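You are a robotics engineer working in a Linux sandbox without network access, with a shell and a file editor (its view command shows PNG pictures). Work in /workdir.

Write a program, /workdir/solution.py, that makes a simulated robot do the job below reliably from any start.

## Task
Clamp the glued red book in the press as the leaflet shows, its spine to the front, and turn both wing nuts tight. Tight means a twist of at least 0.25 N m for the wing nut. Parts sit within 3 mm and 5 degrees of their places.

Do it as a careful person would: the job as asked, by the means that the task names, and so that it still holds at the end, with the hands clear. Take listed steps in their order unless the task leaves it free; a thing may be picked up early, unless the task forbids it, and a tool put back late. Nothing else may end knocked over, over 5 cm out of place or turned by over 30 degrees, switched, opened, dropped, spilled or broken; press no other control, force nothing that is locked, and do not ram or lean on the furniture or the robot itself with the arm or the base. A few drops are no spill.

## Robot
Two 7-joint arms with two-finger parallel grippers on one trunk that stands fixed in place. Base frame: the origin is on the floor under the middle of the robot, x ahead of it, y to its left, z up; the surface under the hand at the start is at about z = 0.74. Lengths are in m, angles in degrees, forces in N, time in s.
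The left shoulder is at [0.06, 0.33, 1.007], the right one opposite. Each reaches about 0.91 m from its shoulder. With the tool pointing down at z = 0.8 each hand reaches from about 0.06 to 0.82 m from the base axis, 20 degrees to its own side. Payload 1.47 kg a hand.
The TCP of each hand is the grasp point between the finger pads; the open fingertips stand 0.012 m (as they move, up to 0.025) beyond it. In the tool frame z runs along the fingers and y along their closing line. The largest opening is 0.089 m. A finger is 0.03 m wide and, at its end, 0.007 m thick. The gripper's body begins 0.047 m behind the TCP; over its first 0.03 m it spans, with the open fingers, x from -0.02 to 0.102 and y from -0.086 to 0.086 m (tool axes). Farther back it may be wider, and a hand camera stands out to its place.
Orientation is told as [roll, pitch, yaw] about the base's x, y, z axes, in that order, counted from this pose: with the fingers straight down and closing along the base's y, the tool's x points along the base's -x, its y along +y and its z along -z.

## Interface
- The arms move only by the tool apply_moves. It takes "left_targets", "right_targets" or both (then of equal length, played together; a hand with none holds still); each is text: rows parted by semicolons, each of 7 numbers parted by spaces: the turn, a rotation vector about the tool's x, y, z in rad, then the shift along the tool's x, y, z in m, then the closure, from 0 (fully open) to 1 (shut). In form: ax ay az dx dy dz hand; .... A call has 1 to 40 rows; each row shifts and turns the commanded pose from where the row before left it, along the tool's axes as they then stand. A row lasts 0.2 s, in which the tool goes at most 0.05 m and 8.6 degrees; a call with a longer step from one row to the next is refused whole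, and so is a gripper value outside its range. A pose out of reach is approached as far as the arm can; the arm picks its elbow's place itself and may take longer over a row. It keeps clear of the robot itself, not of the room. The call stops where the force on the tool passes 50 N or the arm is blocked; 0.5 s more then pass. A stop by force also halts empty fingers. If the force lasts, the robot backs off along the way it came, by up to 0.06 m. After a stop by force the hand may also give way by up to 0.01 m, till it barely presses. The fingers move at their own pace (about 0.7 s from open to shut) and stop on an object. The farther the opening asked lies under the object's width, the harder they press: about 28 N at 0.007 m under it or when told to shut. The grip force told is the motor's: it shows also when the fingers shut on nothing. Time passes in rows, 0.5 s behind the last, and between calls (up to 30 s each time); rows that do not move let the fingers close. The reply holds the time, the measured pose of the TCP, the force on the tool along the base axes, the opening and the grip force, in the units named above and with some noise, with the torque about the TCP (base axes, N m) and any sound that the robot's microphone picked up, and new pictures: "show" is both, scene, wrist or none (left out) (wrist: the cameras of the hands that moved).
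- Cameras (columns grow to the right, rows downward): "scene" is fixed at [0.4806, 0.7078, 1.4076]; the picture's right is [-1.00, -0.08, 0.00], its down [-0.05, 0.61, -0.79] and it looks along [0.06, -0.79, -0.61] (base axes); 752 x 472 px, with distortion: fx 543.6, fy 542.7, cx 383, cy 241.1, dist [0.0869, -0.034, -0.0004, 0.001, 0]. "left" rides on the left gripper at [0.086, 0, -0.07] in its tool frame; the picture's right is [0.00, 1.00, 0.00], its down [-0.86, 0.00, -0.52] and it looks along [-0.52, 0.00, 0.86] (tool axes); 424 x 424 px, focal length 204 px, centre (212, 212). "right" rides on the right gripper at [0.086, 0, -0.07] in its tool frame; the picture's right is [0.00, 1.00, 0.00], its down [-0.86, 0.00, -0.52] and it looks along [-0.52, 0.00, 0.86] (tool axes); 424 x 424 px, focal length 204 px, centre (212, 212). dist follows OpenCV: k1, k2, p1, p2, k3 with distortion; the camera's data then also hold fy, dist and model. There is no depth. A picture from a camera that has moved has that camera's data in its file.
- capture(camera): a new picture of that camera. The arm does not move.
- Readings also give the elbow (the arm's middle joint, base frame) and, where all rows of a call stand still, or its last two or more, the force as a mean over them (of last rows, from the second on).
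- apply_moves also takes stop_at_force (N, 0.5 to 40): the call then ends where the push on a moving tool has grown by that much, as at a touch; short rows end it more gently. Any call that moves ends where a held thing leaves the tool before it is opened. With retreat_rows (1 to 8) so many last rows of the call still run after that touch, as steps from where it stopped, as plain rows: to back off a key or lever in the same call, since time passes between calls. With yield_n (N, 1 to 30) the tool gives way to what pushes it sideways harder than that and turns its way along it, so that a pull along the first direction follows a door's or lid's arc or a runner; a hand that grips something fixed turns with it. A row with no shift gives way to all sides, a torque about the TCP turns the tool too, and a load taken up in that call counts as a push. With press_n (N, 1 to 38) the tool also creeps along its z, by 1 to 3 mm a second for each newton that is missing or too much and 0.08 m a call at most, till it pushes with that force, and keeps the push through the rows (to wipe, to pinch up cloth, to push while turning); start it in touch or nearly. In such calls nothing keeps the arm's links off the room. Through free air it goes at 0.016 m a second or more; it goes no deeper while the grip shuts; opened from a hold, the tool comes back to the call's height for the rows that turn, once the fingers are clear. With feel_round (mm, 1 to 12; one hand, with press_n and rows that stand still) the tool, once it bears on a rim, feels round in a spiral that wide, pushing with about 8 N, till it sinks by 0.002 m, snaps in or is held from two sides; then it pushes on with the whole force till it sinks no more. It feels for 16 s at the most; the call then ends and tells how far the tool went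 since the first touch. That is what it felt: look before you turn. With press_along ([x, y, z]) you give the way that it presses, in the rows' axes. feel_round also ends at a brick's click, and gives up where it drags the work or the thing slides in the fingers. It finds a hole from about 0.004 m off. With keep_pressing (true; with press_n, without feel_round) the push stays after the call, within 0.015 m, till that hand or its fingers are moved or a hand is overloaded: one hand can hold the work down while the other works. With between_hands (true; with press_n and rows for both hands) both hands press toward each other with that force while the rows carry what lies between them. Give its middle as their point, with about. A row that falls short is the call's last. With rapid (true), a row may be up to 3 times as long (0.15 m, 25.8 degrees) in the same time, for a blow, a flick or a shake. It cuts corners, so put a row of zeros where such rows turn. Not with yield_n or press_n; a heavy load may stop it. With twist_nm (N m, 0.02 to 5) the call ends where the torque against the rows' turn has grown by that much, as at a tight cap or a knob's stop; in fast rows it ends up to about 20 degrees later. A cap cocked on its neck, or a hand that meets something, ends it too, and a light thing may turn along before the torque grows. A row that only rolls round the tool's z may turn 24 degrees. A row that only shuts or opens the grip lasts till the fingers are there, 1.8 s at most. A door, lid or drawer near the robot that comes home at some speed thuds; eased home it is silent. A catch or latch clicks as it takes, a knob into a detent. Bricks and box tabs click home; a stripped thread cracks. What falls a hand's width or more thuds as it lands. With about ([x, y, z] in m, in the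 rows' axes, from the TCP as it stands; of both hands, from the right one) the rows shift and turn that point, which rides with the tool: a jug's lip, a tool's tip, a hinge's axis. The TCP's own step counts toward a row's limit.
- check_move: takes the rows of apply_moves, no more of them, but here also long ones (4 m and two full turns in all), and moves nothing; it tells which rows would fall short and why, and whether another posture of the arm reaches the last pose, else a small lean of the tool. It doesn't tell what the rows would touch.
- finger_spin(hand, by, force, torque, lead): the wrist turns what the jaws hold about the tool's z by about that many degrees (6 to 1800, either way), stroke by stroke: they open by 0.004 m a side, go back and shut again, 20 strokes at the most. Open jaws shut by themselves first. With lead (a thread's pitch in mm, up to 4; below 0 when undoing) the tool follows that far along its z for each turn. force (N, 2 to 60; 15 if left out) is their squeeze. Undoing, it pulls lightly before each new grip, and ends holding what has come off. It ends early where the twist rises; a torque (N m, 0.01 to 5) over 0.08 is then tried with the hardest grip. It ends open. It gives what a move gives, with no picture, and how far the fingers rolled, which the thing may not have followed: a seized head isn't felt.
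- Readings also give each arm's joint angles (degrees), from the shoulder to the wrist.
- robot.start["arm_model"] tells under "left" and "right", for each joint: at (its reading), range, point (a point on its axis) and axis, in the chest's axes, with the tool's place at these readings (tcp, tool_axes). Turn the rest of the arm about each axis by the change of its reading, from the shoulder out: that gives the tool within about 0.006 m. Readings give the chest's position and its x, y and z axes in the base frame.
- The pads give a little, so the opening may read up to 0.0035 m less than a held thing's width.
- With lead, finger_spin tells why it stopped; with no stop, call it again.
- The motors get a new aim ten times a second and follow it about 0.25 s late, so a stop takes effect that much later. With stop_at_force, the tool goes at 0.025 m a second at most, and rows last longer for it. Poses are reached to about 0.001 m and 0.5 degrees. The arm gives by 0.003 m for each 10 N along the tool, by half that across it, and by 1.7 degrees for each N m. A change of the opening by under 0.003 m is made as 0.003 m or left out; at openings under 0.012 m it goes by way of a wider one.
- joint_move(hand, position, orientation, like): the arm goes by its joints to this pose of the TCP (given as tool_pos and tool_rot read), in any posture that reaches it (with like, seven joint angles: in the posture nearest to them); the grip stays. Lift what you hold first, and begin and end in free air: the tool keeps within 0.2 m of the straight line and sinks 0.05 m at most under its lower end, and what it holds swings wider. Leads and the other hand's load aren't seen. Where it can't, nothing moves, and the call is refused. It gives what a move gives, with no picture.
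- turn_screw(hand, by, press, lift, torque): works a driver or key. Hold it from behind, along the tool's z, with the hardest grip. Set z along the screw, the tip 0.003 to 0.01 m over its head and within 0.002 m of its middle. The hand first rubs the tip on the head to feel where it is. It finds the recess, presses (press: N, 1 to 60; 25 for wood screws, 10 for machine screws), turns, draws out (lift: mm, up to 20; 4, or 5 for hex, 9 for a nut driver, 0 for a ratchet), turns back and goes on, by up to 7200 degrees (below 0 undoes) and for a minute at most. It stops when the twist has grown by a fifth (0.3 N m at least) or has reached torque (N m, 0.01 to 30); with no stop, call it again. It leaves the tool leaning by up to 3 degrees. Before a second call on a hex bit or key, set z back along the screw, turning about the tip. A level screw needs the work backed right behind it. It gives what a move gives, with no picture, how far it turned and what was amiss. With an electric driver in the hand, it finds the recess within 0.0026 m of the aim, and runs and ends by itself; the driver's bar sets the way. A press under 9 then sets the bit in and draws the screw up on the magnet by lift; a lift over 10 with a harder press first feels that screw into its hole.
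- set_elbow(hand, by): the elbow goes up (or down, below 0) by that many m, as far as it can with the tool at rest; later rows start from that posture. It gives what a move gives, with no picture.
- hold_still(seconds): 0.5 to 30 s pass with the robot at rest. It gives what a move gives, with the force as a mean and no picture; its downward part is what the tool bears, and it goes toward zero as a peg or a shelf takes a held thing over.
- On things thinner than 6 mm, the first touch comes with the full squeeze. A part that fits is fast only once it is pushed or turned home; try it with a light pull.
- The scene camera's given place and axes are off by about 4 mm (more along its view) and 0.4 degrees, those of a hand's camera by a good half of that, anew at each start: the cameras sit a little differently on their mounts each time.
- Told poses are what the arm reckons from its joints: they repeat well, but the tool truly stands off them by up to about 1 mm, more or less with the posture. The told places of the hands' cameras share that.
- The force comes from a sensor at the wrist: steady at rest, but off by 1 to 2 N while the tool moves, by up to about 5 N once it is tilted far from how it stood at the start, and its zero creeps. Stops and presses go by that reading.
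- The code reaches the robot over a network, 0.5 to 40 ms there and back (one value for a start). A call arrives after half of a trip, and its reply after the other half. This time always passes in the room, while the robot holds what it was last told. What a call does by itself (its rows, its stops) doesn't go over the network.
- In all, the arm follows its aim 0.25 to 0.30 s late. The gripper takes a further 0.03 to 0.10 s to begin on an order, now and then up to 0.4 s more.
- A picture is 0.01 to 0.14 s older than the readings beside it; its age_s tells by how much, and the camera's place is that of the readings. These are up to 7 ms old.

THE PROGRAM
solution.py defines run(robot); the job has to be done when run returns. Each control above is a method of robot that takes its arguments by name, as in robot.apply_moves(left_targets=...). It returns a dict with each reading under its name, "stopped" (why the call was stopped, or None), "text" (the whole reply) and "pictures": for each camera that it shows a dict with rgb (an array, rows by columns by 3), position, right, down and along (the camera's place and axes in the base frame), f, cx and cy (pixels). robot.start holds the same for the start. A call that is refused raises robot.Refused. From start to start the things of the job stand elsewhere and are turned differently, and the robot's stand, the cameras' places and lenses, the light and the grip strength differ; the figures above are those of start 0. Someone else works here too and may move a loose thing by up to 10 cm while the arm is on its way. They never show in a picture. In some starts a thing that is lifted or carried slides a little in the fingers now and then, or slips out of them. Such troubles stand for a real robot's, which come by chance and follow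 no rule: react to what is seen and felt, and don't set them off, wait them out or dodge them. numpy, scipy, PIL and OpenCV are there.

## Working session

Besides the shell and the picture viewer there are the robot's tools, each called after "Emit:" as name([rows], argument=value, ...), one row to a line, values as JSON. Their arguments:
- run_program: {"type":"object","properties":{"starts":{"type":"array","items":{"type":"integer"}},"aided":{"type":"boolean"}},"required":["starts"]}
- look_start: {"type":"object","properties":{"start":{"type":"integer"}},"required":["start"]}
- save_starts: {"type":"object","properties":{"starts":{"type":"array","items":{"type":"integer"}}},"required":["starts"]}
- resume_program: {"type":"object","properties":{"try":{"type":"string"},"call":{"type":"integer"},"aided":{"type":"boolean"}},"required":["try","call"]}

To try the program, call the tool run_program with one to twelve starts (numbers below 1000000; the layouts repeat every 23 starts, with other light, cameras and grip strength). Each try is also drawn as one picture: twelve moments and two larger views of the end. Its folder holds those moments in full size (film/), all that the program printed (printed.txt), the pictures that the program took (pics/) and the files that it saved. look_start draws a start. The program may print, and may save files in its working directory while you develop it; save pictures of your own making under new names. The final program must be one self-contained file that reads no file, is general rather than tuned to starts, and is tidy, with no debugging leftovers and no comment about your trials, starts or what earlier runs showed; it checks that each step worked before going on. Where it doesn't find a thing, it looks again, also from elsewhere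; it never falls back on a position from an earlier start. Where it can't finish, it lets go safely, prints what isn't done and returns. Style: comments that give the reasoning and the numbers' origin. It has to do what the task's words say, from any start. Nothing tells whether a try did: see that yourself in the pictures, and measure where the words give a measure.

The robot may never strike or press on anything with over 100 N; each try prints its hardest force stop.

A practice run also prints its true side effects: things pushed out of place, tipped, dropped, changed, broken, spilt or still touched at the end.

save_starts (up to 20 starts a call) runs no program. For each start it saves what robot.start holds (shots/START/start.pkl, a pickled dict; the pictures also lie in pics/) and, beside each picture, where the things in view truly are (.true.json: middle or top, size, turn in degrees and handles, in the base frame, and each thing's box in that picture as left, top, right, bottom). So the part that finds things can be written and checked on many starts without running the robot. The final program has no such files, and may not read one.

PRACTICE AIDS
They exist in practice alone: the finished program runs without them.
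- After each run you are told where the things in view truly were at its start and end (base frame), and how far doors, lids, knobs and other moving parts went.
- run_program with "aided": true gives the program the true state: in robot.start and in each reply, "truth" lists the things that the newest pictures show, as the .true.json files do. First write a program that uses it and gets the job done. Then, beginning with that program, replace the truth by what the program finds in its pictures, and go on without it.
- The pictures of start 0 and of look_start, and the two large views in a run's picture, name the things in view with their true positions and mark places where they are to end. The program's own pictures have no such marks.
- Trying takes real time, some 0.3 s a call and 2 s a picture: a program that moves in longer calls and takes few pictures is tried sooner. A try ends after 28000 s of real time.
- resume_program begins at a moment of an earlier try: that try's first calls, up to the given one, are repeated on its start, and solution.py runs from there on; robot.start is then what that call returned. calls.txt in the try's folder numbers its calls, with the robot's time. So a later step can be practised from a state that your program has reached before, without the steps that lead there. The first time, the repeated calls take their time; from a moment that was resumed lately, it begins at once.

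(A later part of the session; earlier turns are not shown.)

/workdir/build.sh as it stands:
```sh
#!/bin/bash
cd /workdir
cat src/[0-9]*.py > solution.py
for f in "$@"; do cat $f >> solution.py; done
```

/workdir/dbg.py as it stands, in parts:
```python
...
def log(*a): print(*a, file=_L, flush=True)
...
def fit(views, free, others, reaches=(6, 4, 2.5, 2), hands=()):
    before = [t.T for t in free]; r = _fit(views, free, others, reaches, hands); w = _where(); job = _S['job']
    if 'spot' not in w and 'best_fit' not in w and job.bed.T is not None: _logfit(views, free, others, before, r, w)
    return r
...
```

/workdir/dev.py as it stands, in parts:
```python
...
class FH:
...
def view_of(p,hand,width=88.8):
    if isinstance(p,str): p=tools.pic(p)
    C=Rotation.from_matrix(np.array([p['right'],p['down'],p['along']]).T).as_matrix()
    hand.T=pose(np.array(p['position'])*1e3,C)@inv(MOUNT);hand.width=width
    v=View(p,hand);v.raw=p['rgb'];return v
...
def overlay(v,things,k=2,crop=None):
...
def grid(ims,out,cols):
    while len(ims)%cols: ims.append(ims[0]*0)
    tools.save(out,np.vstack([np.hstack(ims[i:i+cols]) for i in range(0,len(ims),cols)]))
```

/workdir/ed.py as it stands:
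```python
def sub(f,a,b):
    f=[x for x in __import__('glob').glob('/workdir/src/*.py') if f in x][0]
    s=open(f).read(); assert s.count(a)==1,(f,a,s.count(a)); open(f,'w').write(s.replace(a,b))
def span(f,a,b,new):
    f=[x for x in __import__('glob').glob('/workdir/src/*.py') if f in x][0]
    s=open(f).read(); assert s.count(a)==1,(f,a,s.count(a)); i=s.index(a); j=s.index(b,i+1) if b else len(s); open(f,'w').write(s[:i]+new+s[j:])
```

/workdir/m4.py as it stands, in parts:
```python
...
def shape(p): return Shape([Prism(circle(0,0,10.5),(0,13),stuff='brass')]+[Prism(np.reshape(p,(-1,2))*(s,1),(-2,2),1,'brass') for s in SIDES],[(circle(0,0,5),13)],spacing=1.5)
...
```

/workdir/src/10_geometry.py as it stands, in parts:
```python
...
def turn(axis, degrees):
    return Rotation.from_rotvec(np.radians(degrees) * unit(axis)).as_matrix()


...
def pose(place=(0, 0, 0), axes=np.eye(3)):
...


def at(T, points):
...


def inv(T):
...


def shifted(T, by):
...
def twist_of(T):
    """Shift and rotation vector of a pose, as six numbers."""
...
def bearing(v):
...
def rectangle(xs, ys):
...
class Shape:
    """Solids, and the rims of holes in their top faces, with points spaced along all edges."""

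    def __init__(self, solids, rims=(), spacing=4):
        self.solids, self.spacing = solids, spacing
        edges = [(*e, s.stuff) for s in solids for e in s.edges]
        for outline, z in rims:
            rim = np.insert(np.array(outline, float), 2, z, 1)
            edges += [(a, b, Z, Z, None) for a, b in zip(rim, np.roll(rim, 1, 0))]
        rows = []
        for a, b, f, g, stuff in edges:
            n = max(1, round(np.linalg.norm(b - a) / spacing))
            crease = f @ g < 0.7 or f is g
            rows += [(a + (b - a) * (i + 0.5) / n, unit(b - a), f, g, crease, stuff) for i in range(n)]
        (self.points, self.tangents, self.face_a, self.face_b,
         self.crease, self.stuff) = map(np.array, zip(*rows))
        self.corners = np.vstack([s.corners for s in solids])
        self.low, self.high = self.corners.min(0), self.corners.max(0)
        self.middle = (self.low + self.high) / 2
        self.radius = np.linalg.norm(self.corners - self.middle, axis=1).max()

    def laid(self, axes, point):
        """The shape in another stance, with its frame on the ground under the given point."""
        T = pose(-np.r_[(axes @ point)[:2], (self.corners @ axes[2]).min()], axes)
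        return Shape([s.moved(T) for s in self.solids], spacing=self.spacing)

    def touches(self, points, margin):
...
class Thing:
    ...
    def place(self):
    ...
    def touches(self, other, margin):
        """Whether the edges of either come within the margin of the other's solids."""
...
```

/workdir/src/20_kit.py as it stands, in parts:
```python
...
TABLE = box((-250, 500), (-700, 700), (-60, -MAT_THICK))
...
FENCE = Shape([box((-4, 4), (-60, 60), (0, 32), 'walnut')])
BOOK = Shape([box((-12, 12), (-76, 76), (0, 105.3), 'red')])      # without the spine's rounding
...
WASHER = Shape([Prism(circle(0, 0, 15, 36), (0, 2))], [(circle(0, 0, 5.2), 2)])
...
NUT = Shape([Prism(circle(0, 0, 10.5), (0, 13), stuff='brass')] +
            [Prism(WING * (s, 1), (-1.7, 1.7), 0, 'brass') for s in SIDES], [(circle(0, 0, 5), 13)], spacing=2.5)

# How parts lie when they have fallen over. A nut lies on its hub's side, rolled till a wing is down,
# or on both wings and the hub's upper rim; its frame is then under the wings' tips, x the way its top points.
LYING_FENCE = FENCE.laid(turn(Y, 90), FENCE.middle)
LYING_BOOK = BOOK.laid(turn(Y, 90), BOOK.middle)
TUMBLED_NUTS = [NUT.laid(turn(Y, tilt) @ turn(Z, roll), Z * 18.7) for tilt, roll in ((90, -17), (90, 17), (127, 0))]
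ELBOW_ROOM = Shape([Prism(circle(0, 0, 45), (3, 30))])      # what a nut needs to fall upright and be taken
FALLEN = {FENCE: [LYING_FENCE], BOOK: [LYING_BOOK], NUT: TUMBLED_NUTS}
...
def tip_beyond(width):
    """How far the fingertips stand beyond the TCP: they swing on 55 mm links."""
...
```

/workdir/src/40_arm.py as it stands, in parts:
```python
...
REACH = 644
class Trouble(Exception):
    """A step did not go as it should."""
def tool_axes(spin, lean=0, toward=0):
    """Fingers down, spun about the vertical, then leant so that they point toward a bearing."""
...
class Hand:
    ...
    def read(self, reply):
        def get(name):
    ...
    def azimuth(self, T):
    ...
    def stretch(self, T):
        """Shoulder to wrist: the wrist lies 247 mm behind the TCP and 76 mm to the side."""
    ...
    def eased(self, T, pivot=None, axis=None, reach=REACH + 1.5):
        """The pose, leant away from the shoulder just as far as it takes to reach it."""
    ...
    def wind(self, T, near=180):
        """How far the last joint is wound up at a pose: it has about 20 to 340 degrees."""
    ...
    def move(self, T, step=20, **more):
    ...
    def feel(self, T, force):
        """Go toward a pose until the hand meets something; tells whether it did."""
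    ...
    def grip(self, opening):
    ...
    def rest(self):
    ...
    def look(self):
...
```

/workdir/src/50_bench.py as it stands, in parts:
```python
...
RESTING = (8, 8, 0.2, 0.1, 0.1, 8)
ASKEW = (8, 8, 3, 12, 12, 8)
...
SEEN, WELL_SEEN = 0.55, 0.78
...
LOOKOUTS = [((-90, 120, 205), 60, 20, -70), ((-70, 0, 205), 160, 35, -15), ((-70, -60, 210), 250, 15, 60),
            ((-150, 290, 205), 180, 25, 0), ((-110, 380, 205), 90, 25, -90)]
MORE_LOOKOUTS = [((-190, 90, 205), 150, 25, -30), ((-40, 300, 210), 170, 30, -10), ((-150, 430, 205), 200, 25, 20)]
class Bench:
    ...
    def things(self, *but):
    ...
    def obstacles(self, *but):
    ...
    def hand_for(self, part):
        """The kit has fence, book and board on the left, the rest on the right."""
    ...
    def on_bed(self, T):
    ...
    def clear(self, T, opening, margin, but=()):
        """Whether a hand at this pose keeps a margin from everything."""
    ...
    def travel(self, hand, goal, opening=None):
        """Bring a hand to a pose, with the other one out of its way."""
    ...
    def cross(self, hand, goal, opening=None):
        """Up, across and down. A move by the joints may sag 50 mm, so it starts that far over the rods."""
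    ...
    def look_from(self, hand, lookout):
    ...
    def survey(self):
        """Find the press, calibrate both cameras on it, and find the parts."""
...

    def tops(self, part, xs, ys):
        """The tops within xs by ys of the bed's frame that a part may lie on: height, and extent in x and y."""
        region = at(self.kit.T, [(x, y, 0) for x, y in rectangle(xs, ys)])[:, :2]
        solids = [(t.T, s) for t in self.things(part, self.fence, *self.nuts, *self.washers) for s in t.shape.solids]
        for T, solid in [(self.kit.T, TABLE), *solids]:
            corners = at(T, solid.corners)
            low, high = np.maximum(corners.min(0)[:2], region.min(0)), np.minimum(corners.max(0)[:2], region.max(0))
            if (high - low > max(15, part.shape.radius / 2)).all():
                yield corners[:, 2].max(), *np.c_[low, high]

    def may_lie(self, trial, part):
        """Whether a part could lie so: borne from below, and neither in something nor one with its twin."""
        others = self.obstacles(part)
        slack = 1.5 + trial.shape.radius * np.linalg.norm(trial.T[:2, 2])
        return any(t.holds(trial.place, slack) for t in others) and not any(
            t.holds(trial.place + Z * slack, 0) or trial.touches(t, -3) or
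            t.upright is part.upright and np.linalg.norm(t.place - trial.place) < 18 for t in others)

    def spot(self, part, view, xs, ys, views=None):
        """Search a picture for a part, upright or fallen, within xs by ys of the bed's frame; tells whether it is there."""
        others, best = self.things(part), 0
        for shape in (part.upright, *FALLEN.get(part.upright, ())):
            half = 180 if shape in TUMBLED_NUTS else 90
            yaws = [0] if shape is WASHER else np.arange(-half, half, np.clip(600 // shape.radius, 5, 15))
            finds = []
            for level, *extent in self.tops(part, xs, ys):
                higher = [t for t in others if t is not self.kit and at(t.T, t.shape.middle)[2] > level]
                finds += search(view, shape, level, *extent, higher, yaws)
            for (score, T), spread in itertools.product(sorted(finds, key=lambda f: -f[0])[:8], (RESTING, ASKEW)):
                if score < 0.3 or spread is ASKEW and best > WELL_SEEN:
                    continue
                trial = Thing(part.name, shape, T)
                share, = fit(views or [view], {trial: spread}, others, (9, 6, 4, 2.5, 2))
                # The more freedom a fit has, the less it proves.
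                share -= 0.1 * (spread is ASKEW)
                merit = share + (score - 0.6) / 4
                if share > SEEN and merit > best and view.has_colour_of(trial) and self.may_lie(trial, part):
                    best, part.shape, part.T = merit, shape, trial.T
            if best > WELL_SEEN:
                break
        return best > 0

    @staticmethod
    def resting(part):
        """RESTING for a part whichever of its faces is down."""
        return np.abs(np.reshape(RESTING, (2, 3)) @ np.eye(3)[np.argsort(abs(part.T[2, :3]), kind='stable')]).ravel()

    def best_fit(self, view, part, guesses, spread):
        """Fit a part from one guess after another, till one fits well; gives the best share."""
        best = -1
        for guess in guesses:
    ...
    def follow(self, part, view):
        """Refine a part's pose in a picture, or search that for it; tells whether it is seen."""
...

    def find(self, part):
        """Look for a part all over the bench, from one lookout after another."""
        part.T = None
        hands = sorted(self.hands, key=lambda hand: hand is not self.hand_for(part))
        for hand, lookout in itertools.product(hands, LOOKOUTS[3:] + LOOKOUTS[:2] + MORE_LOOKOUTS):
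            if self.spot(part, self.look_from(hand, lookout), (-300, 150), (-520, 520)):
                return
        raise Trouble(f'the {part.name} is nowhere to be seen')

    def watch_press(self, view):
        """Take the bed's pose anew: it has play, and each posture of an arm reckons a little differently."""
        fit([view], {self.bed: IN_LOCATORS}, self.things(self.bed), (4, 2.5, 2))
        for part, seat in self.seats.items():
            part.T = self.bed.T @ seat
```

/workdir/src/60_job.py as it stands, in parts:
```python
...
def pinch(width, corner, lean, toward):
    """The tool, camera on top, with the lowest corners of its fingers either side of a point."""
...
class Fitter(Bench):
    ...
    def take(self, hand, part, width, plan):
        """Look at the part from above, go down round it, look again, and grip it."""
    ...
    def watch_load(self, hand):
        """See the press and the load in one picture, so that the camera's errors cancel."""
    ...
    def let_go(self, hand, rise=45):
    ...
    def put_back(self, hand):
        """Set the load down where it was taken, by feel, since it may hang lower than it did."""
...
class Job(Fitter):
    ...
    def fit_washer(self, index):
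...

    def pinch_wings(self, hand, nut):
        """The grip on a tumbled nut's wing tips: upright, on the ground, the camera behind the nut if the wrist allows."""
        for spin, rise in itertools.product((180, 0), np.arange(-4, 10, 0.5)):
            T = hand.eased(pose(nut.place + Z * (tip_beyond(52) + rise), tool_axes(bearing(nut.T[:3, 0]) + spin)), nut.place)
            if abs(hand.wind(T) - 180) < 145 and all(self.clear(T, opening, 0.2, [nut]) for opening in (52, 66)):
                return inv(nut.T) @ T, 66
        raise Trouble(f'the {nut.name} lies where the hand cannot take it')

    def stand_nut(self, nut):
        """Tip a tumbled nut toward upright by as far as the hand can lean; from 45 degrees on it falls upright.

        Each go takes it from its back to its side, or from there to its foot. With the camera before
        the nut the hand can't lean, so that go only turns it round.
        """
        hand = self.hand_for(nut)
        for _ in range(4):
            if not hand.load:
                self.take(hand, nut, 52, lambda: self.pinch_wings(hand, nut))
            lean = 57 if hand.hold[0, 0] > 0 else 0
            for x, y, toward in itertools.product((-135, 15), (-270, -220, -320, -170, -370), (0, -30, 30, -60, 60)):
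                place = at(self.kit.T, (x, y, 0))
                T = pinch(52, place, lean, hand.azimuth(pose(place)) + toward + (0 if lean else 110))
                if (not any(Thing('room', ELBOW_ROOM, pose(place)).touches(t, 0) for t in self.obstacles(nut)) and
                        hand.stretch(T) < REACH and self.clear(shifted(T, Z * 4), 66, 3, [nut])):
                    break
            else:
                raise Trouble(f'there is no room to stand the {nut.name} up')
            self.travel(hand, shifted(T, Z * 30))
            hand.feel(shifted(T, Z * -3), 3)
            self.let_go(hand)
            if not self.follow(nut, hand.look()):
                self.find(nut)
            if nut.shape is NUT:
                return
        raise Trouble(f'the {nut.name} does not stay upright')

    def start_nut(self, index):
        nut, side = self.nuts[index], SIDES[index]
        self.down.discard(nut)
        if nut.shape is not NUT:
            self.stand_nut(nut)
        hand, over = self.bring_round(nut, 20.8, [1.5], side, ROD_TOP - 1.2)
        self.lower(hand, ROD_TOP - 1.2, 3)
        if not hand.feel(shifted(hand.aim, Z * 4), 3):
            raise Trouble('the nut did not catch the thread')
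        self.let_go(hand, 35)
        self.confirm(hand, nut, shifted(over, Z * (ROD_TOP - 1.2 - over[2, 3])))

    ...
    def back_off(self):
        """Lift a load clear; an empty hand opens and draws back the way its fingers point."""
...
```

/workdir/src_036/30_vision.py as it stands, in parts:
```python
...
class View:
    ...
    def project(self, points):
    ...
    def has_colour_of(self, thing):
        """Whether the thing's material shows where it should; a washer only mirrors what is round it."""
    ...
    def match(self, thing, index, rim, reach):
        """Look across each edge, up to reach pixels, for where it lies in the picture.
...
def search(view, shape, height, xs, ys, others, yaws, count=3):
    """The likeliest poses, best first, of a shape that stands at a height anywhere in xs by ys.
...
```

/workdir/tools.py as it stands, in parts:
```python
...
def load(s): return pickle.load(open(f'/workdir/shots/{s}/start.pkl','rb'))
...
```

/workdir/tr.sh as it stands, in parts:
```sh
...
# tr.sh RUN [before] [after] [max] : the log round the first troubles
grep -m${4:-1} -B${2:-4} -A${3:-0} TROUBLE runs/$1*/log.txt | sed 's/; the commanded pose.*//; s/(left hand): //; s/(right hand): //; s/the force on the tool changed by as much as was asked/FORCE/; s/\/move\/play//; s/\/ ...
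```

```bash
cd /workdir; cat >> dev.py <<'E'
class Off(Job):
    """a job restored from a run's saved step, without robot"""
    def __init__(s,run,step):
        s.d=glob.glob(f'runs/{run}*')[0];H=S.Hand;S.Hand=lambda r,side: FH(side);Job.__init__(s,None);S.Hand=H
        st=pickle.load(open(f'{s.d}/s{step:03d}.pkl','rb'))
        for t,T in zip((s.kit,s.bed,*s.parts),st['T']): t.T=T
        s.seats={s.parts[i]:T for i,T in st['seats'].items()}
        for h,d in zip(s.hands,st['hands']): h.mount,h.base=d['mount'],d['base'];h.sign=1 if h.side=='left' else -1
        s.log=open(s.d+'/log.txt').read().split('\n')
    def view(s,n):
        import re
        f,=glob.glob(f'{s.d}/pics/{n:03d}_*.png');h=s.left if 'left' in f else s.right
        w=[float(re.search(r' w([\d.]+) F',l).group(1)) for l in s.log if re.match(r' *\d+ +\d+s ',l) and int(l.split()[0])<=n and f' {h.side[0]} [' in l][-1]
        v=view_of(f,h,w);v.gripper.T=h.base@v.gripper.T;return v
def trace(thr=.3):
    of=S.fit
    def fit2(views,free,others,reaches=(6,4,2.5,2),hands=()):
        r=of(views,free,others,reaches,hands);t=list(free)[0]
        if r[0]>thr: print('   ',t.name,[k for k,x in enumerate([NUT]+TUMBLED_NUTS) if x is t.shape],list(free.values())[0][3],t.place.round(1),t.T[2,:3],round(bearing(t.T[:3,0])),round(r[0],2))
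        return r
    S.fit=fit2
E
ls runs/032_start121/pics | grep png | sed -n 38,50p | tr '\n' ' '; python3 - <<'E'
from dev import *
import time
B=Off('032_start121',199);trace(.5);nut=B.nuts[0];ims=[]
for n in (203,206,210):
    v=B.view(n);t=time.time();nut.T=None;print(n,B.spot(nut,v,(-300,150),(-520,520)),time.time()-t)
    if nut.T is not None:
        u=(424-v.project(nut.place[None])[0]).astype(int).clip(45,378);ims.append(overlay(v,[nut],4,(u[0]-45,u[1]-45,u[0]+45,u[1]+45)))
grid(ims,'v/s.png',3)
E
```

```text
205_right.png 217_right.png 223_right.png 226_right.png 235_right.png 238_right.png 242_right.png 248_right.png 251_right.png 255_right.png 260_right.png 263_right.png 267_right.png Traceback (most recent call last):
  File "<stdin>", line 5, in <module>
  File "/workdir/dev.py", line 49, in view
    f,=glob.glob(f'{s.d}/pics/{n:03d}_*.png');h=s.left if 'left' in f else s.right
    ^^
ValueError: not enough values to unpack (expected 1, got 0)
```

```bash
cd /workdir; sed -n 198,212p runs/032_start121/calls.txt | cut -c1-100; grep -c capture runs/032_start121/calls.txt; ls runs/032_start121/pics/*.png | wc -l;  ls runs/032_start121/pics/*.png | head -5
```

```text
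198 293.3 s apply_moves
199 295.3 s apply_moves
200 298.0 s joint_move
201 298.7 s apply_moves
202 299.7 s hold_still
203 299.7 s capture
204 303.1 s joint_move
205 304.1 s hold_still
206 304.1 s capture
207 309.6 s joint_move
208 311.4 s apply_moves
209 312.4 s hold_still
210 312.4 s capture
211 314.9 s apply_moves
212 317.6 s joint_move
149
152
runs/032_start121/pics/000_left.png
runs/032_start121/pics/000_right.png
runs/032_start121/pics/000_scene.png
runs/032_start121/pics/006_right.png
runs/032_start121/pics/011_right.png
```

```bash
cd /workdir; python3 - <<'E'
s=open('dev.py').read()
s=s.replace("""f,=glob.glob(f'{s.d}/pics/{n:03d}_*.png');""","""caps=[int(l.split()[0]) for l in open(s.d+'/calls.txt') if 'capture' in l];f=[x for x in sorted(glob.glob(f'{s.d}/pics/*.png')) if '/000_' not in x][caps.index(n)];""")
open('dev.py','w').write(s)
E
python3 - <<'E'
from dev import *
import time
B=Off('032_start121',199);trace(.5);nut=B.nuts[0];ims=[]
for n in (203,206,210):
    v=B.view(n);t=time.time();nut.T=None;print(n,B.spot(nut,v,(-300,150),(-520,520)),time.time()-t)
    if nut.T is not None:
        u=(424-v.project(nut.place[None])[0]).astype(int).clip(45,378);ims.append(overlay(v,[nut],4,(u[0]-45,u[1]-45,u[0]+45,u[1]+45)))
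grid(ims,'v/s.png',3)
E
```

```text
    wing nut [0] 0.1 [ 522.3 -510.4  739.8] [-0. -0.  1.] 38 0.59
    wing nut [0] 12 [ 520.5 -512.8  739.3] [-0.17 -0.05  0.98] 38 0.67
    wing nut [1] 12 [ 521.6 -494.4  739. ] [ 0.15 -0.22  0.96] 79 0.58
    wing nut [1] 12 [ 512.2 -506.9  738.3] [-0.17 -0.32  0.93] -179 0.58
    wing nut [1] 0.1 [ 524.2 -494.8  748.5] [-0.  0.  1.] 74 0.55
    wing nut [1] 12 [ 532.9 -523.3  739. ] [-0.03  0.13  0.99] -49 0.51
    wing nut [2] 12 [ 511.8 -514.9  740. ] [-0.18 -0.11  0.98] -141 0.57
    wing nut [2] 0.1 [ 511.8 -515.3  748.5] [-0. -0.  1.] -139 0.51
    wing nut [2] 12 [ 512.1 -512.1  749.2] [-0.1  -0.13  0.99] -141 0.53
    wing nut [2] 0.1 [ 535.7 -520.8  739.8] [-0. -0.  1.] -37 0.54
    wing nut [2] 12 [ 531.  -511.4  739.3] [-0.17  0.28  0.94] -23 0.58
    wing nut [2] 12 [ 534.8 -509.2  747.6] [-0.2   0.34  0.92] -28 0.58
    wing nut [3] 0.1 [ 512.3 -515.9  739.8] [-0.  0.  1.] -148 0.58
    wing nut [3] 12 [ 513.8 -510.4  739.9] [-0.26 -0.15  0.95] -150 0.84
    wing nut [3] 0.1 [ 514.1 -511.3  748.5] [-0. -0.  1.] -149 0.58
    wing nut [3] 12 [ 514.6 -506.4  747.4] [-0.24 -0.2   0.95] -150 0.86
    wing nut [3] 0.1 [ 531.1 -519.9  739.8] [0. 0. 1.] -52 0.51
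    wing nut [3] 0.1 [ 533.4 -516.4  748.5] [-0. -0.  1.] -54 0.52
203 True 3.9395980834960938
    wing nut [0] 0.1 [ 519.2 -505.7  748.5] [-0. -0.  1.] 37 0.54
    wing nut [0] 12 [ 521.3 -508.4  749.2] [-0.01 -0.24  0.97] 41 0.59
    wing nut [0] 0.1 [ 521.3 -508.8  739.8] [ 0. -0.  1.] 29 0.54
    wing nut [0] 0.1 [ 545.2 -303.5  748.5] [-0. -0.  1.] 0 0.92
    wing nut [0] 12 [ 545.3 -303.5  748.2] [ 0. -0.  1.] 0 0.91
    wing nut [0] 0.1 [ 544.1 -299.9  739.8] [-0.  0.  1.] 0 0.85
    wing nut [0] 12 [ 543.4 -299.7  739.8] [-0.04  0.04  1.  ] 0 0.86
    wing nut [0] 12 [ 505.1 -499.   748.3] [ 0.13 -0.1   0.99] -92 0.56
    wing nut [1] 12 [ 514.3 -510.1  739.7] [-0.42  0.03  0.91] -165 0.52
    wing nut [1] 0.1 [ 512.1 -511.6  748.5] [-0. -0.  1.] -159 0.56
    wing nut [1] 12 [ 514.4 -508.5  748.5] [-0.31 -0.01  0.95] -157 0.6
    wing nut [1] 0.1 [ 522.5 -493.   748.5] [-0. -0.  1.] 82 0.52
    wing nut [1] 12 [ 522.8 -493.9  739.2] [ 0.12 -0.21  0.97] 76 0.54
    wing nut [1] 0.1 [ 538.9 -513.1  739.8] [ 0. -0.  1.] -47 0.62
    wing nut [2] 0.1 [ 510.9 -514.6  739.8] [ 0. -0.  1.] -147 0.54
    wing nut [2] 12 [ 509.9 -514.9  740. ] [ 0.05 -0.03  1.  ] -146 0.55
    wing nut [2] 12 [ 527.6 -494.7  748.7] [ 0.15 -0.1   0.98] 64 0.52
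    wing nut [2] 0.1 [ 522.4 -495.1  739.8] [0. 0. 1.] 79 0.53
    wing nut [2] 12 [ 522.2 -494.7  740.1] [0.03 0.02 1.  ] 79 0.51
    wing nut [2] 12 [ 531.8 -510.9  739.2] [0.   0.41 0.91] -21 0.56
    wing nut [2] 12 [ 533.6 -508.5  747.2] [0.01 0.42 0.91] -25 0.52
    wing nut [3] 0.1 [ 512.1 -514.9  739.8] [-0. -0.  1.] -145 0.65
    wing nut [3] 12 [ 513.2 -509.   740. ] [-0.24 -0.19  0.95] -149 0.9
    wing nut [3] 0.1 [ 513.5 -509.4  748.5] [-0. -0.  1.] -150 0.51
    wing nut [3] 12 [ 514.7 -506.2  747.2] [-0.26 -0.2   0.95] -150 0.88
    wing nut [3] 0.1 [ 522.7 -499.3  739.8] [ 0. -0.  1.] 72 0.58
206 True 4.874234437942505
    wing nut [0] 0.1 [ 525.  -504.2  739.8] [-0. -0.  1.] 68 0.55
    wing nut [0] 12 [ 525.3 -504.2  739.3] [-0.   -0.03  1.  ] 68 0.55
    wing nut [2] 12 [ 510.9 -511.1  738.7] [0.24 0.05 0.97] -149 0.58
    wing nut [3] 0.1 [ 513.1 -510.3  739.8] [-0. -0.  1.] -150 0.53
    wing nut [3] 12 [ 514.  -507.4  743.3] [-0.25 -0.19  0.95] -151 0.9
    wing nut [3] 0.1 [ 513.1 -510.9  748.5] [-0. -0.  1.] -154 0.57
210 True 4.2392449378967285
```

View /workdir/v/s.png

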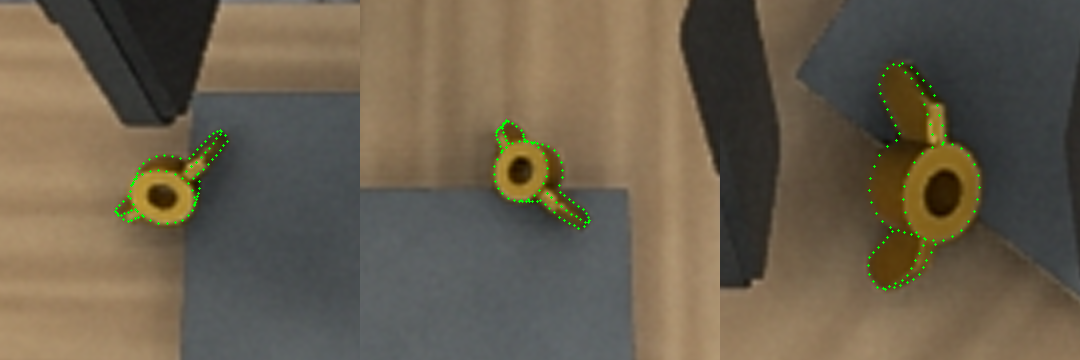

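```bash
cd /workdir; cat > x_drop.py <<'E'
# experiment: drop small parts and recover them
import random
def _work(s):
    s.survey(); hand = s.right; rnd = random.Random(int(s.kit.place[0] * 1000))
    class Got(Exception): pass
    def present(h, seat, within):
        raise Got
    real = s.present; s.present = present
    for part in [s.nuts[0], s.washers[0], s.nuts[1], s.washers[1]] * 3:
        log('=== DROP', _S['n'], part.name)
        try:
            try:
                if part.T is None: s.find(part)
                if part.upright is NUT: s.start_nut(s.nuts.index(part))
                else: s.fit_washer(s.washers.index(part))
            except Got: pass
            h = rnd.uniform(70, 180); hand.move(shifted(hand.aim, Z * h))
            s.watch_load(hand)
            hand.load = None; hand.grip(60); hand.rest(); hand.rest()
            last = part.T
            ok = s.follow(part, hand.look())
            log('dropped from', round(h), 'seen', ok)
            if not ok: s.find(part)
            log('RESULT', part.name, [k for k, x in enumerate([NUT] + TUMBLED_NUTS) if x is part.shape], twist_of(s.on_bed(part.T)), [(np.array(u['centre']) * 1000 - s.kit.place, u['tilt']) for u in _S['truth'] if u['name'] == part.name])
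        except (Trouble, s.robot.Refused) as t:
            s.back_off()
            if hand.load: s.put_back(hand)
Job.work = _work
E
./build.sh dbg.py x_drop.py
```

```text
(no output)
```

Emit:
run_program(starts=[140,143], aided=true)

```text
start 140: the program ran to its end; ended at 332 s after 252 calls; force stops 0; side effects: none; picture: runs/037_start140/film.png
truly, at the start (base frame, m): fence strip middle [0.493, 0.184, 0.765], turned -69.0 degrees; glued book middle [0.725, 0.235, 0.803], turned 0.0 degrees; pressing board middle [0.605, 0.235, 0.762], turned -90.0 degrees; cross bar middle [0.721, -0.336, 0.76], turned 81.0 degrees; washer middle [0.628, -0.255, 0.758], turned -90.0 degrees; washer middle [0.628, -0.355, 0.758], turned -90.0 degrees; wing nut middle [0.549, -0.35, 0.762], turned -23.0 degrees; wing nut middle [0.541, -0.436, 0.762], turned 123.0 degrees; press kit board middle [0.63, -0.035, 0.759], turned -90.0 degrees; book press bed middle [0.685, -0.035, 0.814], turned -90.0 degrees
truly, at the end (base frame, m): fence strip middle [0.493, 0.184, 0.765], turned -69.0 degrees; glued book middle [0.725, 0.235, 0.803], turned 0.0 degrees; pressing board middle [0.605, 0.235, 0.762], turned -90.0 degrees; cross bar middle [0.721, -0.336, 0.76], turned 81.0 degrees; washer middle [0.626, -0.253, 0.758], turned -84.0 degrees; washer middle [0.628, -0.354, 0.758], turned -84.0 degrees; wing nut middle [0.55, -0.352, 0.762], turned -23.0 degrees; wing nut middle [0.562, -0.413, 0.762], turned 138.0 degrees
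Not done: fence in its slot, book on the bed, pressing board on the book, cross bar on the rods, left washer on its rod, right washer on its rod, left wing nut on its rod, right wing nut on its rod, left wing nut run down, right wing nut run down, wing nuts tight

start 143: the program ran to its end; ended at 324 s after 242 calls; force stops 0; side effects: none; picture: runs/037_start143/film.png
truly, at the start (base frame, m): fence strip middle [0.448, 0.292, 0.744], turned -75.0 degrees; glued book middle [0.725, 0.385, 0.803], turned 0.0 degrees; pressing board middle [0.59, 0.483, 0.762], turned 98.0 degrees; cross bar middle [0.715, -0.165, 0.76], turned -90.0 degrees; washer middle [0.628, -0.105, 0.758], turned -90.0 degrees; washer middle [0.628, -0.205, 0.758], turned -90.0 degrees; wing nut middle [0.538, -0.061, 0.762], turned 162.0 degrees; wing nut middle [0.543, -0.28, 0.762], turned -154.0 degrees; press kit board middle [0.63, 0.115, 0.759], turned -90.0 degrees; book press bed middle [0.685, 0.115, 0.814], turned -90.0 degrees
truly, at the end (base frame, m): fence strip middle [0.448, 0.292, 0.744], turned -75.0 degrees; glued book middle [0.725, 0.385, 0.803], turned 0.0 degrees; pressing board middle [0.59, 0.483, 0.762], turned 98.0 degrees; cross bar middle [0.715, -0.165, 0.76], turned -90.0 degrees; washer middle [0.626, -0.101, 0.758], turned -97.0 degrees; washer middle [0.626, -0.202, 0.758], turned -111.0 degrees; wing nut middle [0.538, -0.159, 0.762], turned -72.0 degrees; wing nut middle [0.559, -0.314, 0.753], turned -163.0 degrees
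Not done: fence in its slot, book on the bed, pressing board on the book, cross bar on the rods, left washer on its rod, right washer on its rod, left wing nut on its rod, right wing nut on its rod, left wing nut run down, right wing nut run down, wing nuts tight
```

```bash
cd /workdir; for r in 037_start140 037_start143; do grep -E "RESULT|TROUBLE|dropped|Trace" runs/$r/log.txt | sed 's/array//g; s/  */ /g' | cut -c1-190; done
```

```text
dropped from 159 seen True
RESULT wing nut [0] [-137.2 -316.2 1.2 -0.1 0. 66.4] [(([-136.9, -315.3, 12.7]), 0), (([-144.9, -400.3, 12.7]), 0)]
dropped from 158 seen True
RESULT washer [] [ -58. -220.2 8. -0.1 -0. 0.5] [(([ -58.9, -219.3, 8.7]), 0), (([ -57.9, -319.3, 8.7]), 0)]
dropped from 112 seen True
RESULT wing nut [0] [-142.7 -402.3 1.2 -0.1 0. 32.7] [(([-136.9, -315.3, 12.7]), 0), (([-144.9, -400.3, 12.7]), 0)]
dropped from 168 seen True
RESULT washer [] [ -57.2 -319.8 8. -0.1 -0. 0.2] [(([ -58.9, -219.3, 8.7]), 0), (([ -57.9, -319.3, 8.7]), 0)]
dropped from 71 seen True
RESULT wing nut [0] [-135.8 -317.6 1.1 -0.1 0. 66.8] [(([-136.9, -315.3, 12.7]), 0), (([-144.9, -400.3, 12.7]), 0)]
dropped from 105 seen True
RESULT washer [] [ -59.1 -219.4 8. -0.1 -0. 0.1] [(([ -59.9, -218.3, 8.7]), 0), (([ -57.9, -319.3, 8.7]), 0)]
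!!! TROUBLE move/play/arrive the wing nut slipped out of the fingers
dropped from 75 seen True
RESULT washer [] [ -56.7 -320.3 8. -0.1 -0. 0.3] [(([ -59.9, -218.3, 8.7]), 0), (([ -57.9, -319.3, 8.7]), 0)]
dropped from 128 seen True
RESULT wing nut [0] [-136.4 -316.6 1.1 -0.1 0. 66.8] [(([-135.9, -316.3, 12.7]), 0), (([-122.9, -377.3, 12.7]), 0)]
dropped from 94 seen True
RESULT washer [] [ -58.3 -218.3 8. -0.1 0. 0.1] [(([ -59.9, -217.3, 8.7]), 0), (([ -57.9, -319.3, 8.7]), 0)]
dropped from 73 seen True
RESULT wing nut [0] [-121.6 -378.7 1.2 -0.1 0. 48.5] [(([-135.9, -316.3, 12.7]), 0), (([-123.9, -377.3, 12.7]), 0)]
dropped from 74 seen True
RESULT washer [] [ -57. -319.7 8. -0.1 0. 0.2] [(([ -59.9, -217.3, 8.7]), 0), (([ -57.9, -318.3, 8.7]), 0)]
dropped from 149 seen False
RESULT wing nut [0] [-129.6 -435.1 -7.5 -18.8 -19.6 -72.4] [(([-146.5, -176.7, 13.3]), 0), (([-125.5, -429.7, 4.3]), 162)]
dropped from 172 seen True
RESULT washer [] [ -57.1 -318.6 8. -0. -0.1 0.4] [(([ -56.5, -220.7, 9.3]), 0), (([ -56.5, -318.7, 9.3]), 0)]
dropped from 122 seen True
RESULT wing nut [1] [-155.6 -211. -1.7 34.2 11.6 -104.7] [(([-157.5, -210.7, 9.3]), 124), (([-125.5, -429.7, 4.3]), 162)]
dropped from 114 seen True
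RESULT washer [] [ -57.4 -219.4 8. -0. -0.1 0.1] [(([ -57.5, -219.7, 9.3]), 0), (([ -56.5, -318.7, 9.3]), 0)]
!!! TROUBLE start_nut/bring_round/take/plan the wing nut lies where the hand cannot take it
dropped from 134 seen True
RESULT washer [] [ -58. -318.9 7.9 -0. -0.1 0.1] [(([ -57.5, -219.7, 9.3]), 0), (([ -57.5, -318.7, 9.3]), 0)]
!!! TROUBLE start_nut/stand_nut/travel/cross/swing/play/arrive the wing nut slipped out of the fingers
dropped from 117 seen True
RESULT washer [] [ -59.4 -217.3 7.9 -0. -0.1 0.1] [(([ -59.5, -217.7, 9.3]), 0), (([ -57.5, -318.7, 9.3]), 0)]
!!! TROUBLE start_nut/bring_round/take/plan the wing nut lies where the hand cannot take it
dropped from 151 seen True
RESULT washer [] [ -58.8 -317.1 7.9 -0. -0.1 -0. ] [(([ -59.5, -217.7, 9.3]), 0), (([ -58.5, -317.7, 9.3]), 0)]
dropped from 144 seen True
RESULT wing nut [0] [-147.3 -273.8 0.5 -0. -0.1 17.5] [(([-146.5, -274.7, 13.3]), 0), (([-125.5, -429.7, 4.3]), 162)]
dropped from 104 seen True
RESULT washer [] [ -59.2 -216. 7.9 -0. -0.1 0.4] [(([ -58.5, -216.7, 9.3]), 0), (([ -58.5, -317.7, 9.3]), 0)]
```

```bash
cd /workdir; grep -B14 -A3 "TROUBLE start_nut/stand_nut" runs/037_start143/log.txt | sed 's/; the commanded pose.*//; s/\/move\/play//; s/\/play//; s/  */ /g' | cut -c1-200; grep -n "DROP\|RESULT" runs/037_start143/log.txt | cut -c1-50 | head -8; ls runs/037_start143/o*.jpg | tr '\n' ' ' | sed 's/runs.037_start143.//g'
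```

```text
dropped from 134 seen True
RESULT washer [] [ -58. -318.9 7.9 -0. -0.1 0.1] [(array([ -57.5, -219.7, 9.3]), 0), (array([ -57.5, -318.7, 9.3]), 0)]
=== DROP 129 wing nut
130 182s _nut/stand_nut/take/travel/cross r [ -62.1 -318.7 214.6] w60.3 F[-0.3 -0.1 0.2] Tz0.02 q[-17 3 28 133 -17 4 16]
131 185s nut/take/travel/cross/swing/made/by_joints r [-155.5 -211.3 215.2] w60.3 F[-0.4 -0.2 -0.2] Tz0.00 q[ 39 11 -13 104 2 65 130]
132 187s _nut/stand_nut/take/travel/cross r [-155.2 -211.7 83.2] w66.4 F[-0.3 -0.1 -0.1] Tz0.01 q[ 37 20 -12 114 6 46 128]
 fit@134 d_nut/take/stayed/follow wing nut share 0.85 moved [ 1.4 -0.1 -0. 0. 0. 2.9] onbed [-155.8 -213. -2.4 34.2 10.6 -101.9] est-true [-0.5 -0.6 0.5] tilt 124 yaw 168.0
135 192s start_nut/stand_nut/take r [-156.3 -212. 21.7] w66.4 F[-0.2 -0.3 -0.2] Tz0.02 q[ 37 27 -11 117 6 36 125]
 fit@137 d_nut/take/stayed/follow wing nut share 0.64 moved [ 0.3 -0.2 -0. 0. 0. 0.1] onbed [-156. -213.1 -2.6 34.2 10.6 -101.8] est-true [-0.7 -0.8 0.3] tilt 124 yaw 168.0
138 194s start_nut/stand_nut/take/grip r [-156.3 -212. 22.3] w60.3 F[-0.1 -0.6 -0.1] Tz0.02 q[ 37 27 -11 117 6 36 125]
139 194s start_nut/stand_nut/take/feel r [-156.3 -212.2 22.2] w60.3 F[-0.3 -0.5 -0.2] Tz0.02 q[ 37 27 -11 117 6 36 125] stopped in row 2 (right hand): the force on the tool changed by as much as was a
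140 196s start_nut/stand_nut/take/grip r [-156. -211.8 23.6] w51.9 F[-1.8 -1. 6.5] Tz0.06 q[ 37 27 -11 117 6 36 125]
141 198s start_nut/stand_nut/travel/cross r [-156.5 -211.4 219.2] w51.9 F[ 0. -0.4 -0.6] Tz0.01 q[ 39 10 -13 105 1 64 129]
144 202s tart_nut/stand_nut/travel/cross/swing r [-149.9 -247.2 219.6] w8.4 F[-0.7 0. -0.4] Tz-0.01 q[ 36 -8 -14 140 -14 16 66] heard: thud stopped in row 16 (right hand): the held thing left the tool
!!! TROUBLE start_nut/stand_nut/travel/cross/swing/arrive the wing nut slipped out of the fingers
145 203s back_off/grip r [-149.9 -247.2 219.6] w20.0 F[-0.1 0.1 -0.2] Tz0.00 q[ 36 -8 -14 140 -14 16 66]
146 205s back_off r [-165.9 -252.7 244.8] w20.0 F[-0.2 -0.2 -0.2] Tz0.02 q[ 36 -14 -13 141 -15 21 67]
=== DROP 146 washer
19:=== DROP 37 wing nut
36:RESULT wing nut [0] [-129.6 -435.1   -7.5  -18.
37:=== DROP 59 washer
50:RESULT washer [] [ -57.1 -318.6    8.    -0.   
51:=== DROP 75 wing nut
64:RESULT wing nut [1] [-155.6 -211.    -1.7   34.
65:=== DROP 91 washer
79:RESULT washer [] [ -57.4 -219.4    8.    -0.   
o042.jpg o045.jpg o049.jpg o054.jpg o063.jpg o066.jpg o070.jpg o075.jpg o079.jpg o082.jpg o086.jpg o091.jpg o096.jpg o099.jpg o103.jpg o108.jpg o115.jpg o118.jpg o124.jpg o129.jpg o134.jpg o137.jpg o150.jpg o153.jpg o157.jpg o162.jpg o169.jpg o172.jpg o176.jpg o181.jpg o190.jpg o193.jpg o206.jpg o211.jpg o214.jpg o218.jpg o223.jpg o228.jpg o231.jpg o235.jpg o240.jpg 
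```

```bash
cd /workdir; python3 - <<'E'
from ed import *
span('50_',"    def tops(self, part, xs, ys):","    def may_lie(",'''    def tops(self, part, xs, ys):
        """The tops within xs by ys of the mat's frame that a part may lie on: height, and extent in x and y."""
        big = self.things(part, self.fence, *self.nuts, *self.washers)
        for corners in [TABLE.corners] + [at(inv(self.kit.T) @ t.T, s.corners) for t in big for s in t.shape.solids]:
            low, high = np.clip([corners.min(0)[:2], corners.max(0)[:2]], *np.c_[xs, ys])
            if (high - low > max(15, part.shape.radius / 2)).all():
                top = at(self.kit.T, [(x, y, corners[:, 2].max()) for x, y in rectangle(*np.c_[low, high])])
                yield top[:, 2].mean(), *np.c_[top.min(0), top.max(0)][:2]

''')
E
./build.sh; grep -n STEP runs/037_start143/log.txt; sed -n 30,36p runs/037_start143/log.txt | cut -c1-120; python3 - <<'E'
from dev import *
import time,glob,os
st=sorted(glob.glob('runs/037_start143/s*.pkl'))[-1]
B=Off('037_start143',int(st[-7:-4]));trace(.62);nut=B.nuts[1];ims=[];B.nuts[0].T=None
for n in (54+3,59):
  try:
    v=B.view(n);t=time.time();nut.T=None;print(n,B.spot(nut,v,(-300,150),(-520,-390)),time.time()-t)
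    p=at(B.kit.T,(-125,-430,4))
    u=(424-v.project(p[None])[0]).astype(int).clip(45,378);ims.append(overlay(v,[nut],4,(u[0]-45,u[1]-45,u[0]+45,u[1]+45)))
  except ValueError as e: print(e)
grid(ims,'v/s.png',len(ims))
E
grep capture runs/037_start143/calls.txt | sed -n 13,17p
```

```text
199:=== STEP 242 fence in its slot
 50    84s grip/play                                  r [-146.2 -396.9  180.8] w60.1 F[-0.3 -0.2 -0.3] Tz0.01 q[ 50 -14 
    fit@54 follow wing nut share 0.09 moved [ 3.3  1.3  0.   0.  -0.  -6.5] onbed [-141.2 -396.7  150.1   -0.4    0.   -
dropped from 149 seen False
 55    91s find/look_from/travel/cross/move/play      r [-146.3 -396.8  207.5] w60.1 F[-0.1 -0.2 -0.4] Tz0.01 q[ 38 -16 
 56    94s ook_from/travel/cross/swing/made/by_joints r [-149.8 -289.6  207.8] w60.1 F[ 0.1 -0.1 -0.4] Tz0.01 q[ 32  -7 
 57    95s find/look_from/travel/cross/move/play      r [-149.5 -290.   206. ] w88.8 F[ 0.2  0.  -0.3] Tz0.01 q[ 32  -7 
RESULT wing nut [0] [-129.6 -435.1   -7.5  -18.8  -19.6  -72.4] [(array([-146.5, -176.7,   13.3]), 0), (array([-125.5, -
57 is not in list
    wing nut [0] 12 [ 556.7 -316.   748.8] [ 0.43 -0.07  0.9 ] -73 0.84
59 True 0.5703845024108887
49 82.3 s capture
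54 86.7 s capture
59 95.9 s capture
63 102.2 s capture
66 106.3 s capture
```

View /workdir/v/s.png

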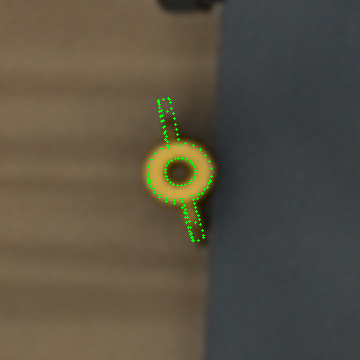

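```bash
cd /workdir; python3 - <<'E'
from ed import *
sub('10_',"""    def __init__(self, solids, rims=(), spacing=4):
        self.solids, self.spacing = solids, spacing
""","""    def __init__(self, solids, rims=(), spacing=4, own=np.eye(4)):
        self.solids, self.spacing, self.own = solids, spacing, own
""")
sub('10_',"""    def laid(self, axes, point):
        \"\"\"The shape in another stance, with its frame on the ground under the given point.\"\"\"
        T = pose(-np.r_[(axes @ point)[:2], (self.corners @ axes[2]).min()], axes)
        return Shape([s.moved(T) for s in self.solids], spacing=self.spacing)
""","""    def laid(self, axes):
        \"\"\"The shape in another stance, again with its frame under its middle; own tells where the old frame is.\"\"\"
        T = pose(-np.r_[(axes @ self.middle)[:2], (self.corners @ axes[2]).min()], axes)
        return Shape([s.moved(T) for s in self.solids], spacing=self.spacing, own=T)
""")
span('20_',"# How parts lie when","ELBOW_ROOM","""# How parts lie when they have fallen over. A nut lies on its hub's side, rolled till a wing is down,
# or on both wings and the hub's upper rim, or on its wings and leaning on something.
LYING_FENCE, LYING_BOOK = FENCE.laid(turn(Y, 90)), BOOK.laid(turn(Y, 90))
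TUMBLED_NUTS = [NUT.laid(turn(Y, tilt) @ turn(Z, roll)) for tilt, roll in ((127, 0), (90, -17), (90, 17), (170, 0))]
""")
span('50_',"    def spot(self, part, view","    @staticmethod",'''    def spot(self, part, view, xs, ys, views=()):
        """Search a picture for a part, upright or fallen, within xs by ys of the mat's frame; tells whether it is there.

        A find is tested in all the given views. One view alone can't tell a tilt, and has to fit better.
        """
        others, best = self.things(part), 0
        spreads, enough = ((RESTING, ASKEW), SEEN) if len(views) > 1 else ([RESTING], (SEEN + WELL_SEEN) / 2)
        for shape in (part.upright, *FALLEN.get(part.upright, ())):
            half = 180 if shape in TUMBLED_NUTS else 90
            yaws = [0] if shape is WASHER else np.arange(-half, half, np.clip(600 // shape.radius, 5, 15))
            finds = []
            for level, *extent in self.tops(part, xs, ys):
                higher = [t for t in others if t is not self.kit and at(t.T, t.shape.middle)[2] > level]
                finds += search(view, shape, level, *extent, higher, yaws)
            for spread, (score, T) in itertools.product(spreads, sorted(finds, key=lambda f: -f[0])[:8]):
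                if score < 0.3 or spread is ASKEW and best > WELL_SEEN:
                    continue
                trial = Thing(part.name, shape, T)
                share, = fit(views or [view], {trial: spread}, others, (9, 6, 4, 2.5, 2))
                # The more freedom a fit has, the less it proves.
                share -= 0.1 * (spread is ASKEW)
                merit = share + (score - 0.6) / 4
                if share > enough and merit > best and view.has_colour_of(trial) and self.may_lie(trial, part):
                    best, part.shape, part.T = merit, shape, trial.T
            if best > WELL_SEEN:
                break
        return best > 0

''')
span('50_',"    def find(self, part):","    def watch_press",'''    def find(self, part):
        """Look for a part all over the bench, from two lookouts at first and then from more."""
        part.T = None
        for hand in sorted(self.hands, key=lambda hand: hand is not self.hand_for(part)):
            views = []
            for lookout in LOOKOUTS[3:] + LOOKOUTS[:2] + MORE_LOOKOUTS:
                views.append(self.look_from(hand, lookout))
                fresh = views if len(views) == 2 else views[2:][-1:]
                if any(self.spot(part, view, (-300, 150), (-520, 520), views) for view in fresh):
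                    return
        raise Trouble(f'the {part.name} is nowhere to be seen')

''')
j='60_'
span(j,"    def pinch_wings(","    def start_nut(",'''    def pinch_wings(self, hand, nut):
        """The grip on a tumbled nut's wing tips: upright, down to the ground, and the camera on the side its top points to."""
        own = nut.T @ nut.shape.own
        across, ground = np.cross(Z, own[:3, 1]), at(nut.T, nut.shape.corners)[:, 2].min()
        tips = np.r_[at(own, Z * 18.7)[:2], ground]
        for spin, rise in itertools.product((180, 0), np.arange(-2, 10, 0.5)):
            axes = tool_axes(bearing(across * np.sign(across @ own[:3, 2])) + spin)
            T = hand.eased(pose(tips + Z * (tip_beyond(52) + rise), axes), tips)
            if abs(hand.wind(T) - 180) < 145 and all(self.clear(T, opening, 0.2, [nut]) for opening in (52, 66)):
                return inv(nut.T) @ T, 66
        raise Trouble(f'the {nut.name} lies where the hand cannot take it')

    def stand_nut(self, nut):
        """Tip a nut toward upright by as far as the hand can lean, and set it on the open mat.

        One go takes it from its back to its side, the next to within 45 degrees of upright, from where
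        it falls on its foot. Where the wrist only allows the other grip, a go just turns it round.
        """
        hand = self.hand_for(nut)
        for _ in range(5):
            if not hand.load:
                if nut.shape is NUT and nut.T[2, 2] > 0.98:
                    return
                self.take(hand, nut, 52, lambda: self.pinch_wings(hand, nut))
            top = (hand.hold @ nut.shape.own)[:3, 2]
            lean = np.clip(np.degrees(np.arctan2(top[0], -top[2])), 0, 57)
            for x, y, toward in itertools.product((-135, 15), (-270, -220, -320, -170, -370), (0, -30, 30, -60, 60)):
                place = at(self.kit.T, (x, y, 0))
                T = pinch(52, place, lean, hand.azimuth(pose(place)) + toward + (0 if lean else 110))
                if (not any(Thing('room', ELBOW_ROOM, pose(place)).touches(t, 0) for t in self.obstacles(nut)) and
                        hand.stretch(T) < REACH and self.clear(shifted(T, Z * 4), 66, 3, [nut])):
                    break
            else:
                raise Trouble(f'there is no room to stand the {nut.name} up')
            self.travel(hand, shifted(T, Z * 30))
            hand.feel(shifted(T, Z * -3), 3)
            self.let_go(hand)
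            self.find(nut)
        raise Trouble(f'the {nut.name} does not stay upright')

''')
sub(j,"""        if nut.shape is not NUT:
            self.stand_nut(nut)
""","""        if nut.shape is not NUT or nut.T[2, 2] < 0.98 and not self.hand_for(nut).load:
            self.stand_nut(nut)
""")
E
cat > x_drop.py <<'E'
# experiment: drop small parts and recover them
import random
def _work(s):
    s.survey(); hand = s.right; rnd = random.Random(int(s.kit.place[0] * 1000))
    class Got(Exception): pass
    def present(h, seat, within):
        raise Got
    real = s.present; s.present = present
    find = s.find
    def tell(part):
        find(part)
        log('RESULT', part.name, [k for k, x in enumerate([NUT] + TUMBLED_NUTS) if x is part.shape], twist_of(s.on_bed(part.T)), 'tilt', round(np.degrees(np.arccos((part.T @ part.shape.own)[2, 2]))), min([(np.array(u['centre']) * 1000 - s.kit.place, u['tilt']) for u in _S['truth'] if u['name'] == part.name], key=lambda u: np.linalg.norm(u[0] + s.kit.place - part.place), default=None))
    s.find = tell
    for k, part in enumerate([s.nuts[0], s.washers[0]] * 6):
        log('=== DROP', _S['n'], part.name)
        try:
            try:
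                if part.T is None: s.find(part)
                if part.upright is NUT: s.start_nut(s.nuts.index(part))
                else: s.fit_washer(s.washers.index(part))
            except Got: pass
            hand.move(shifted(hand.aim, Z * 70))
            s.watch_load(hand)
            if k >= 10: s.put_back(hand); continue
            if part.upright is NUT:
                s.travel(hand, pose(at(s.kit.T, (rnd.uniform(0, 30), rnd.uniform(-200, -240), rnd.uniform(60, 110))), tool_axes(rnd.uniform(-250, -110), rnd.uniform(15, 28), 0)) if 0 else
                         (lambda a: pose(at(s.kit.T, (rnd.uniform(-150, -120), rnd.uniform(-130, -170), rnd.uniform(60, 110))), tool_axes(a + 180, rnd.uniform(-28, -15), a)))(rnd.uniform(-110, 110)))
            else:
                p = rnd.choice([(-57 + rnd.uniform(-9, 9), -220 + rnd.choice([-1, 1]) * rnd.uniform(9, 15)), (-110, -270), (-5, -200)])
                s.travel(hand, shifted(hand.aim, at(s.kit.T, (*p, 40)) - part.place))
            hand.load = None; hand.grip(60); hand.rest(); hand.rest()
            s.find(part)
        except (Trouble, s.robot.Refused) as t:
            s.back_off()
            if hand.load: s.put_back(hand)
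Job.work = _work
E
./build.sh dbg.py x_drop.py
```

```text
(no output)
```

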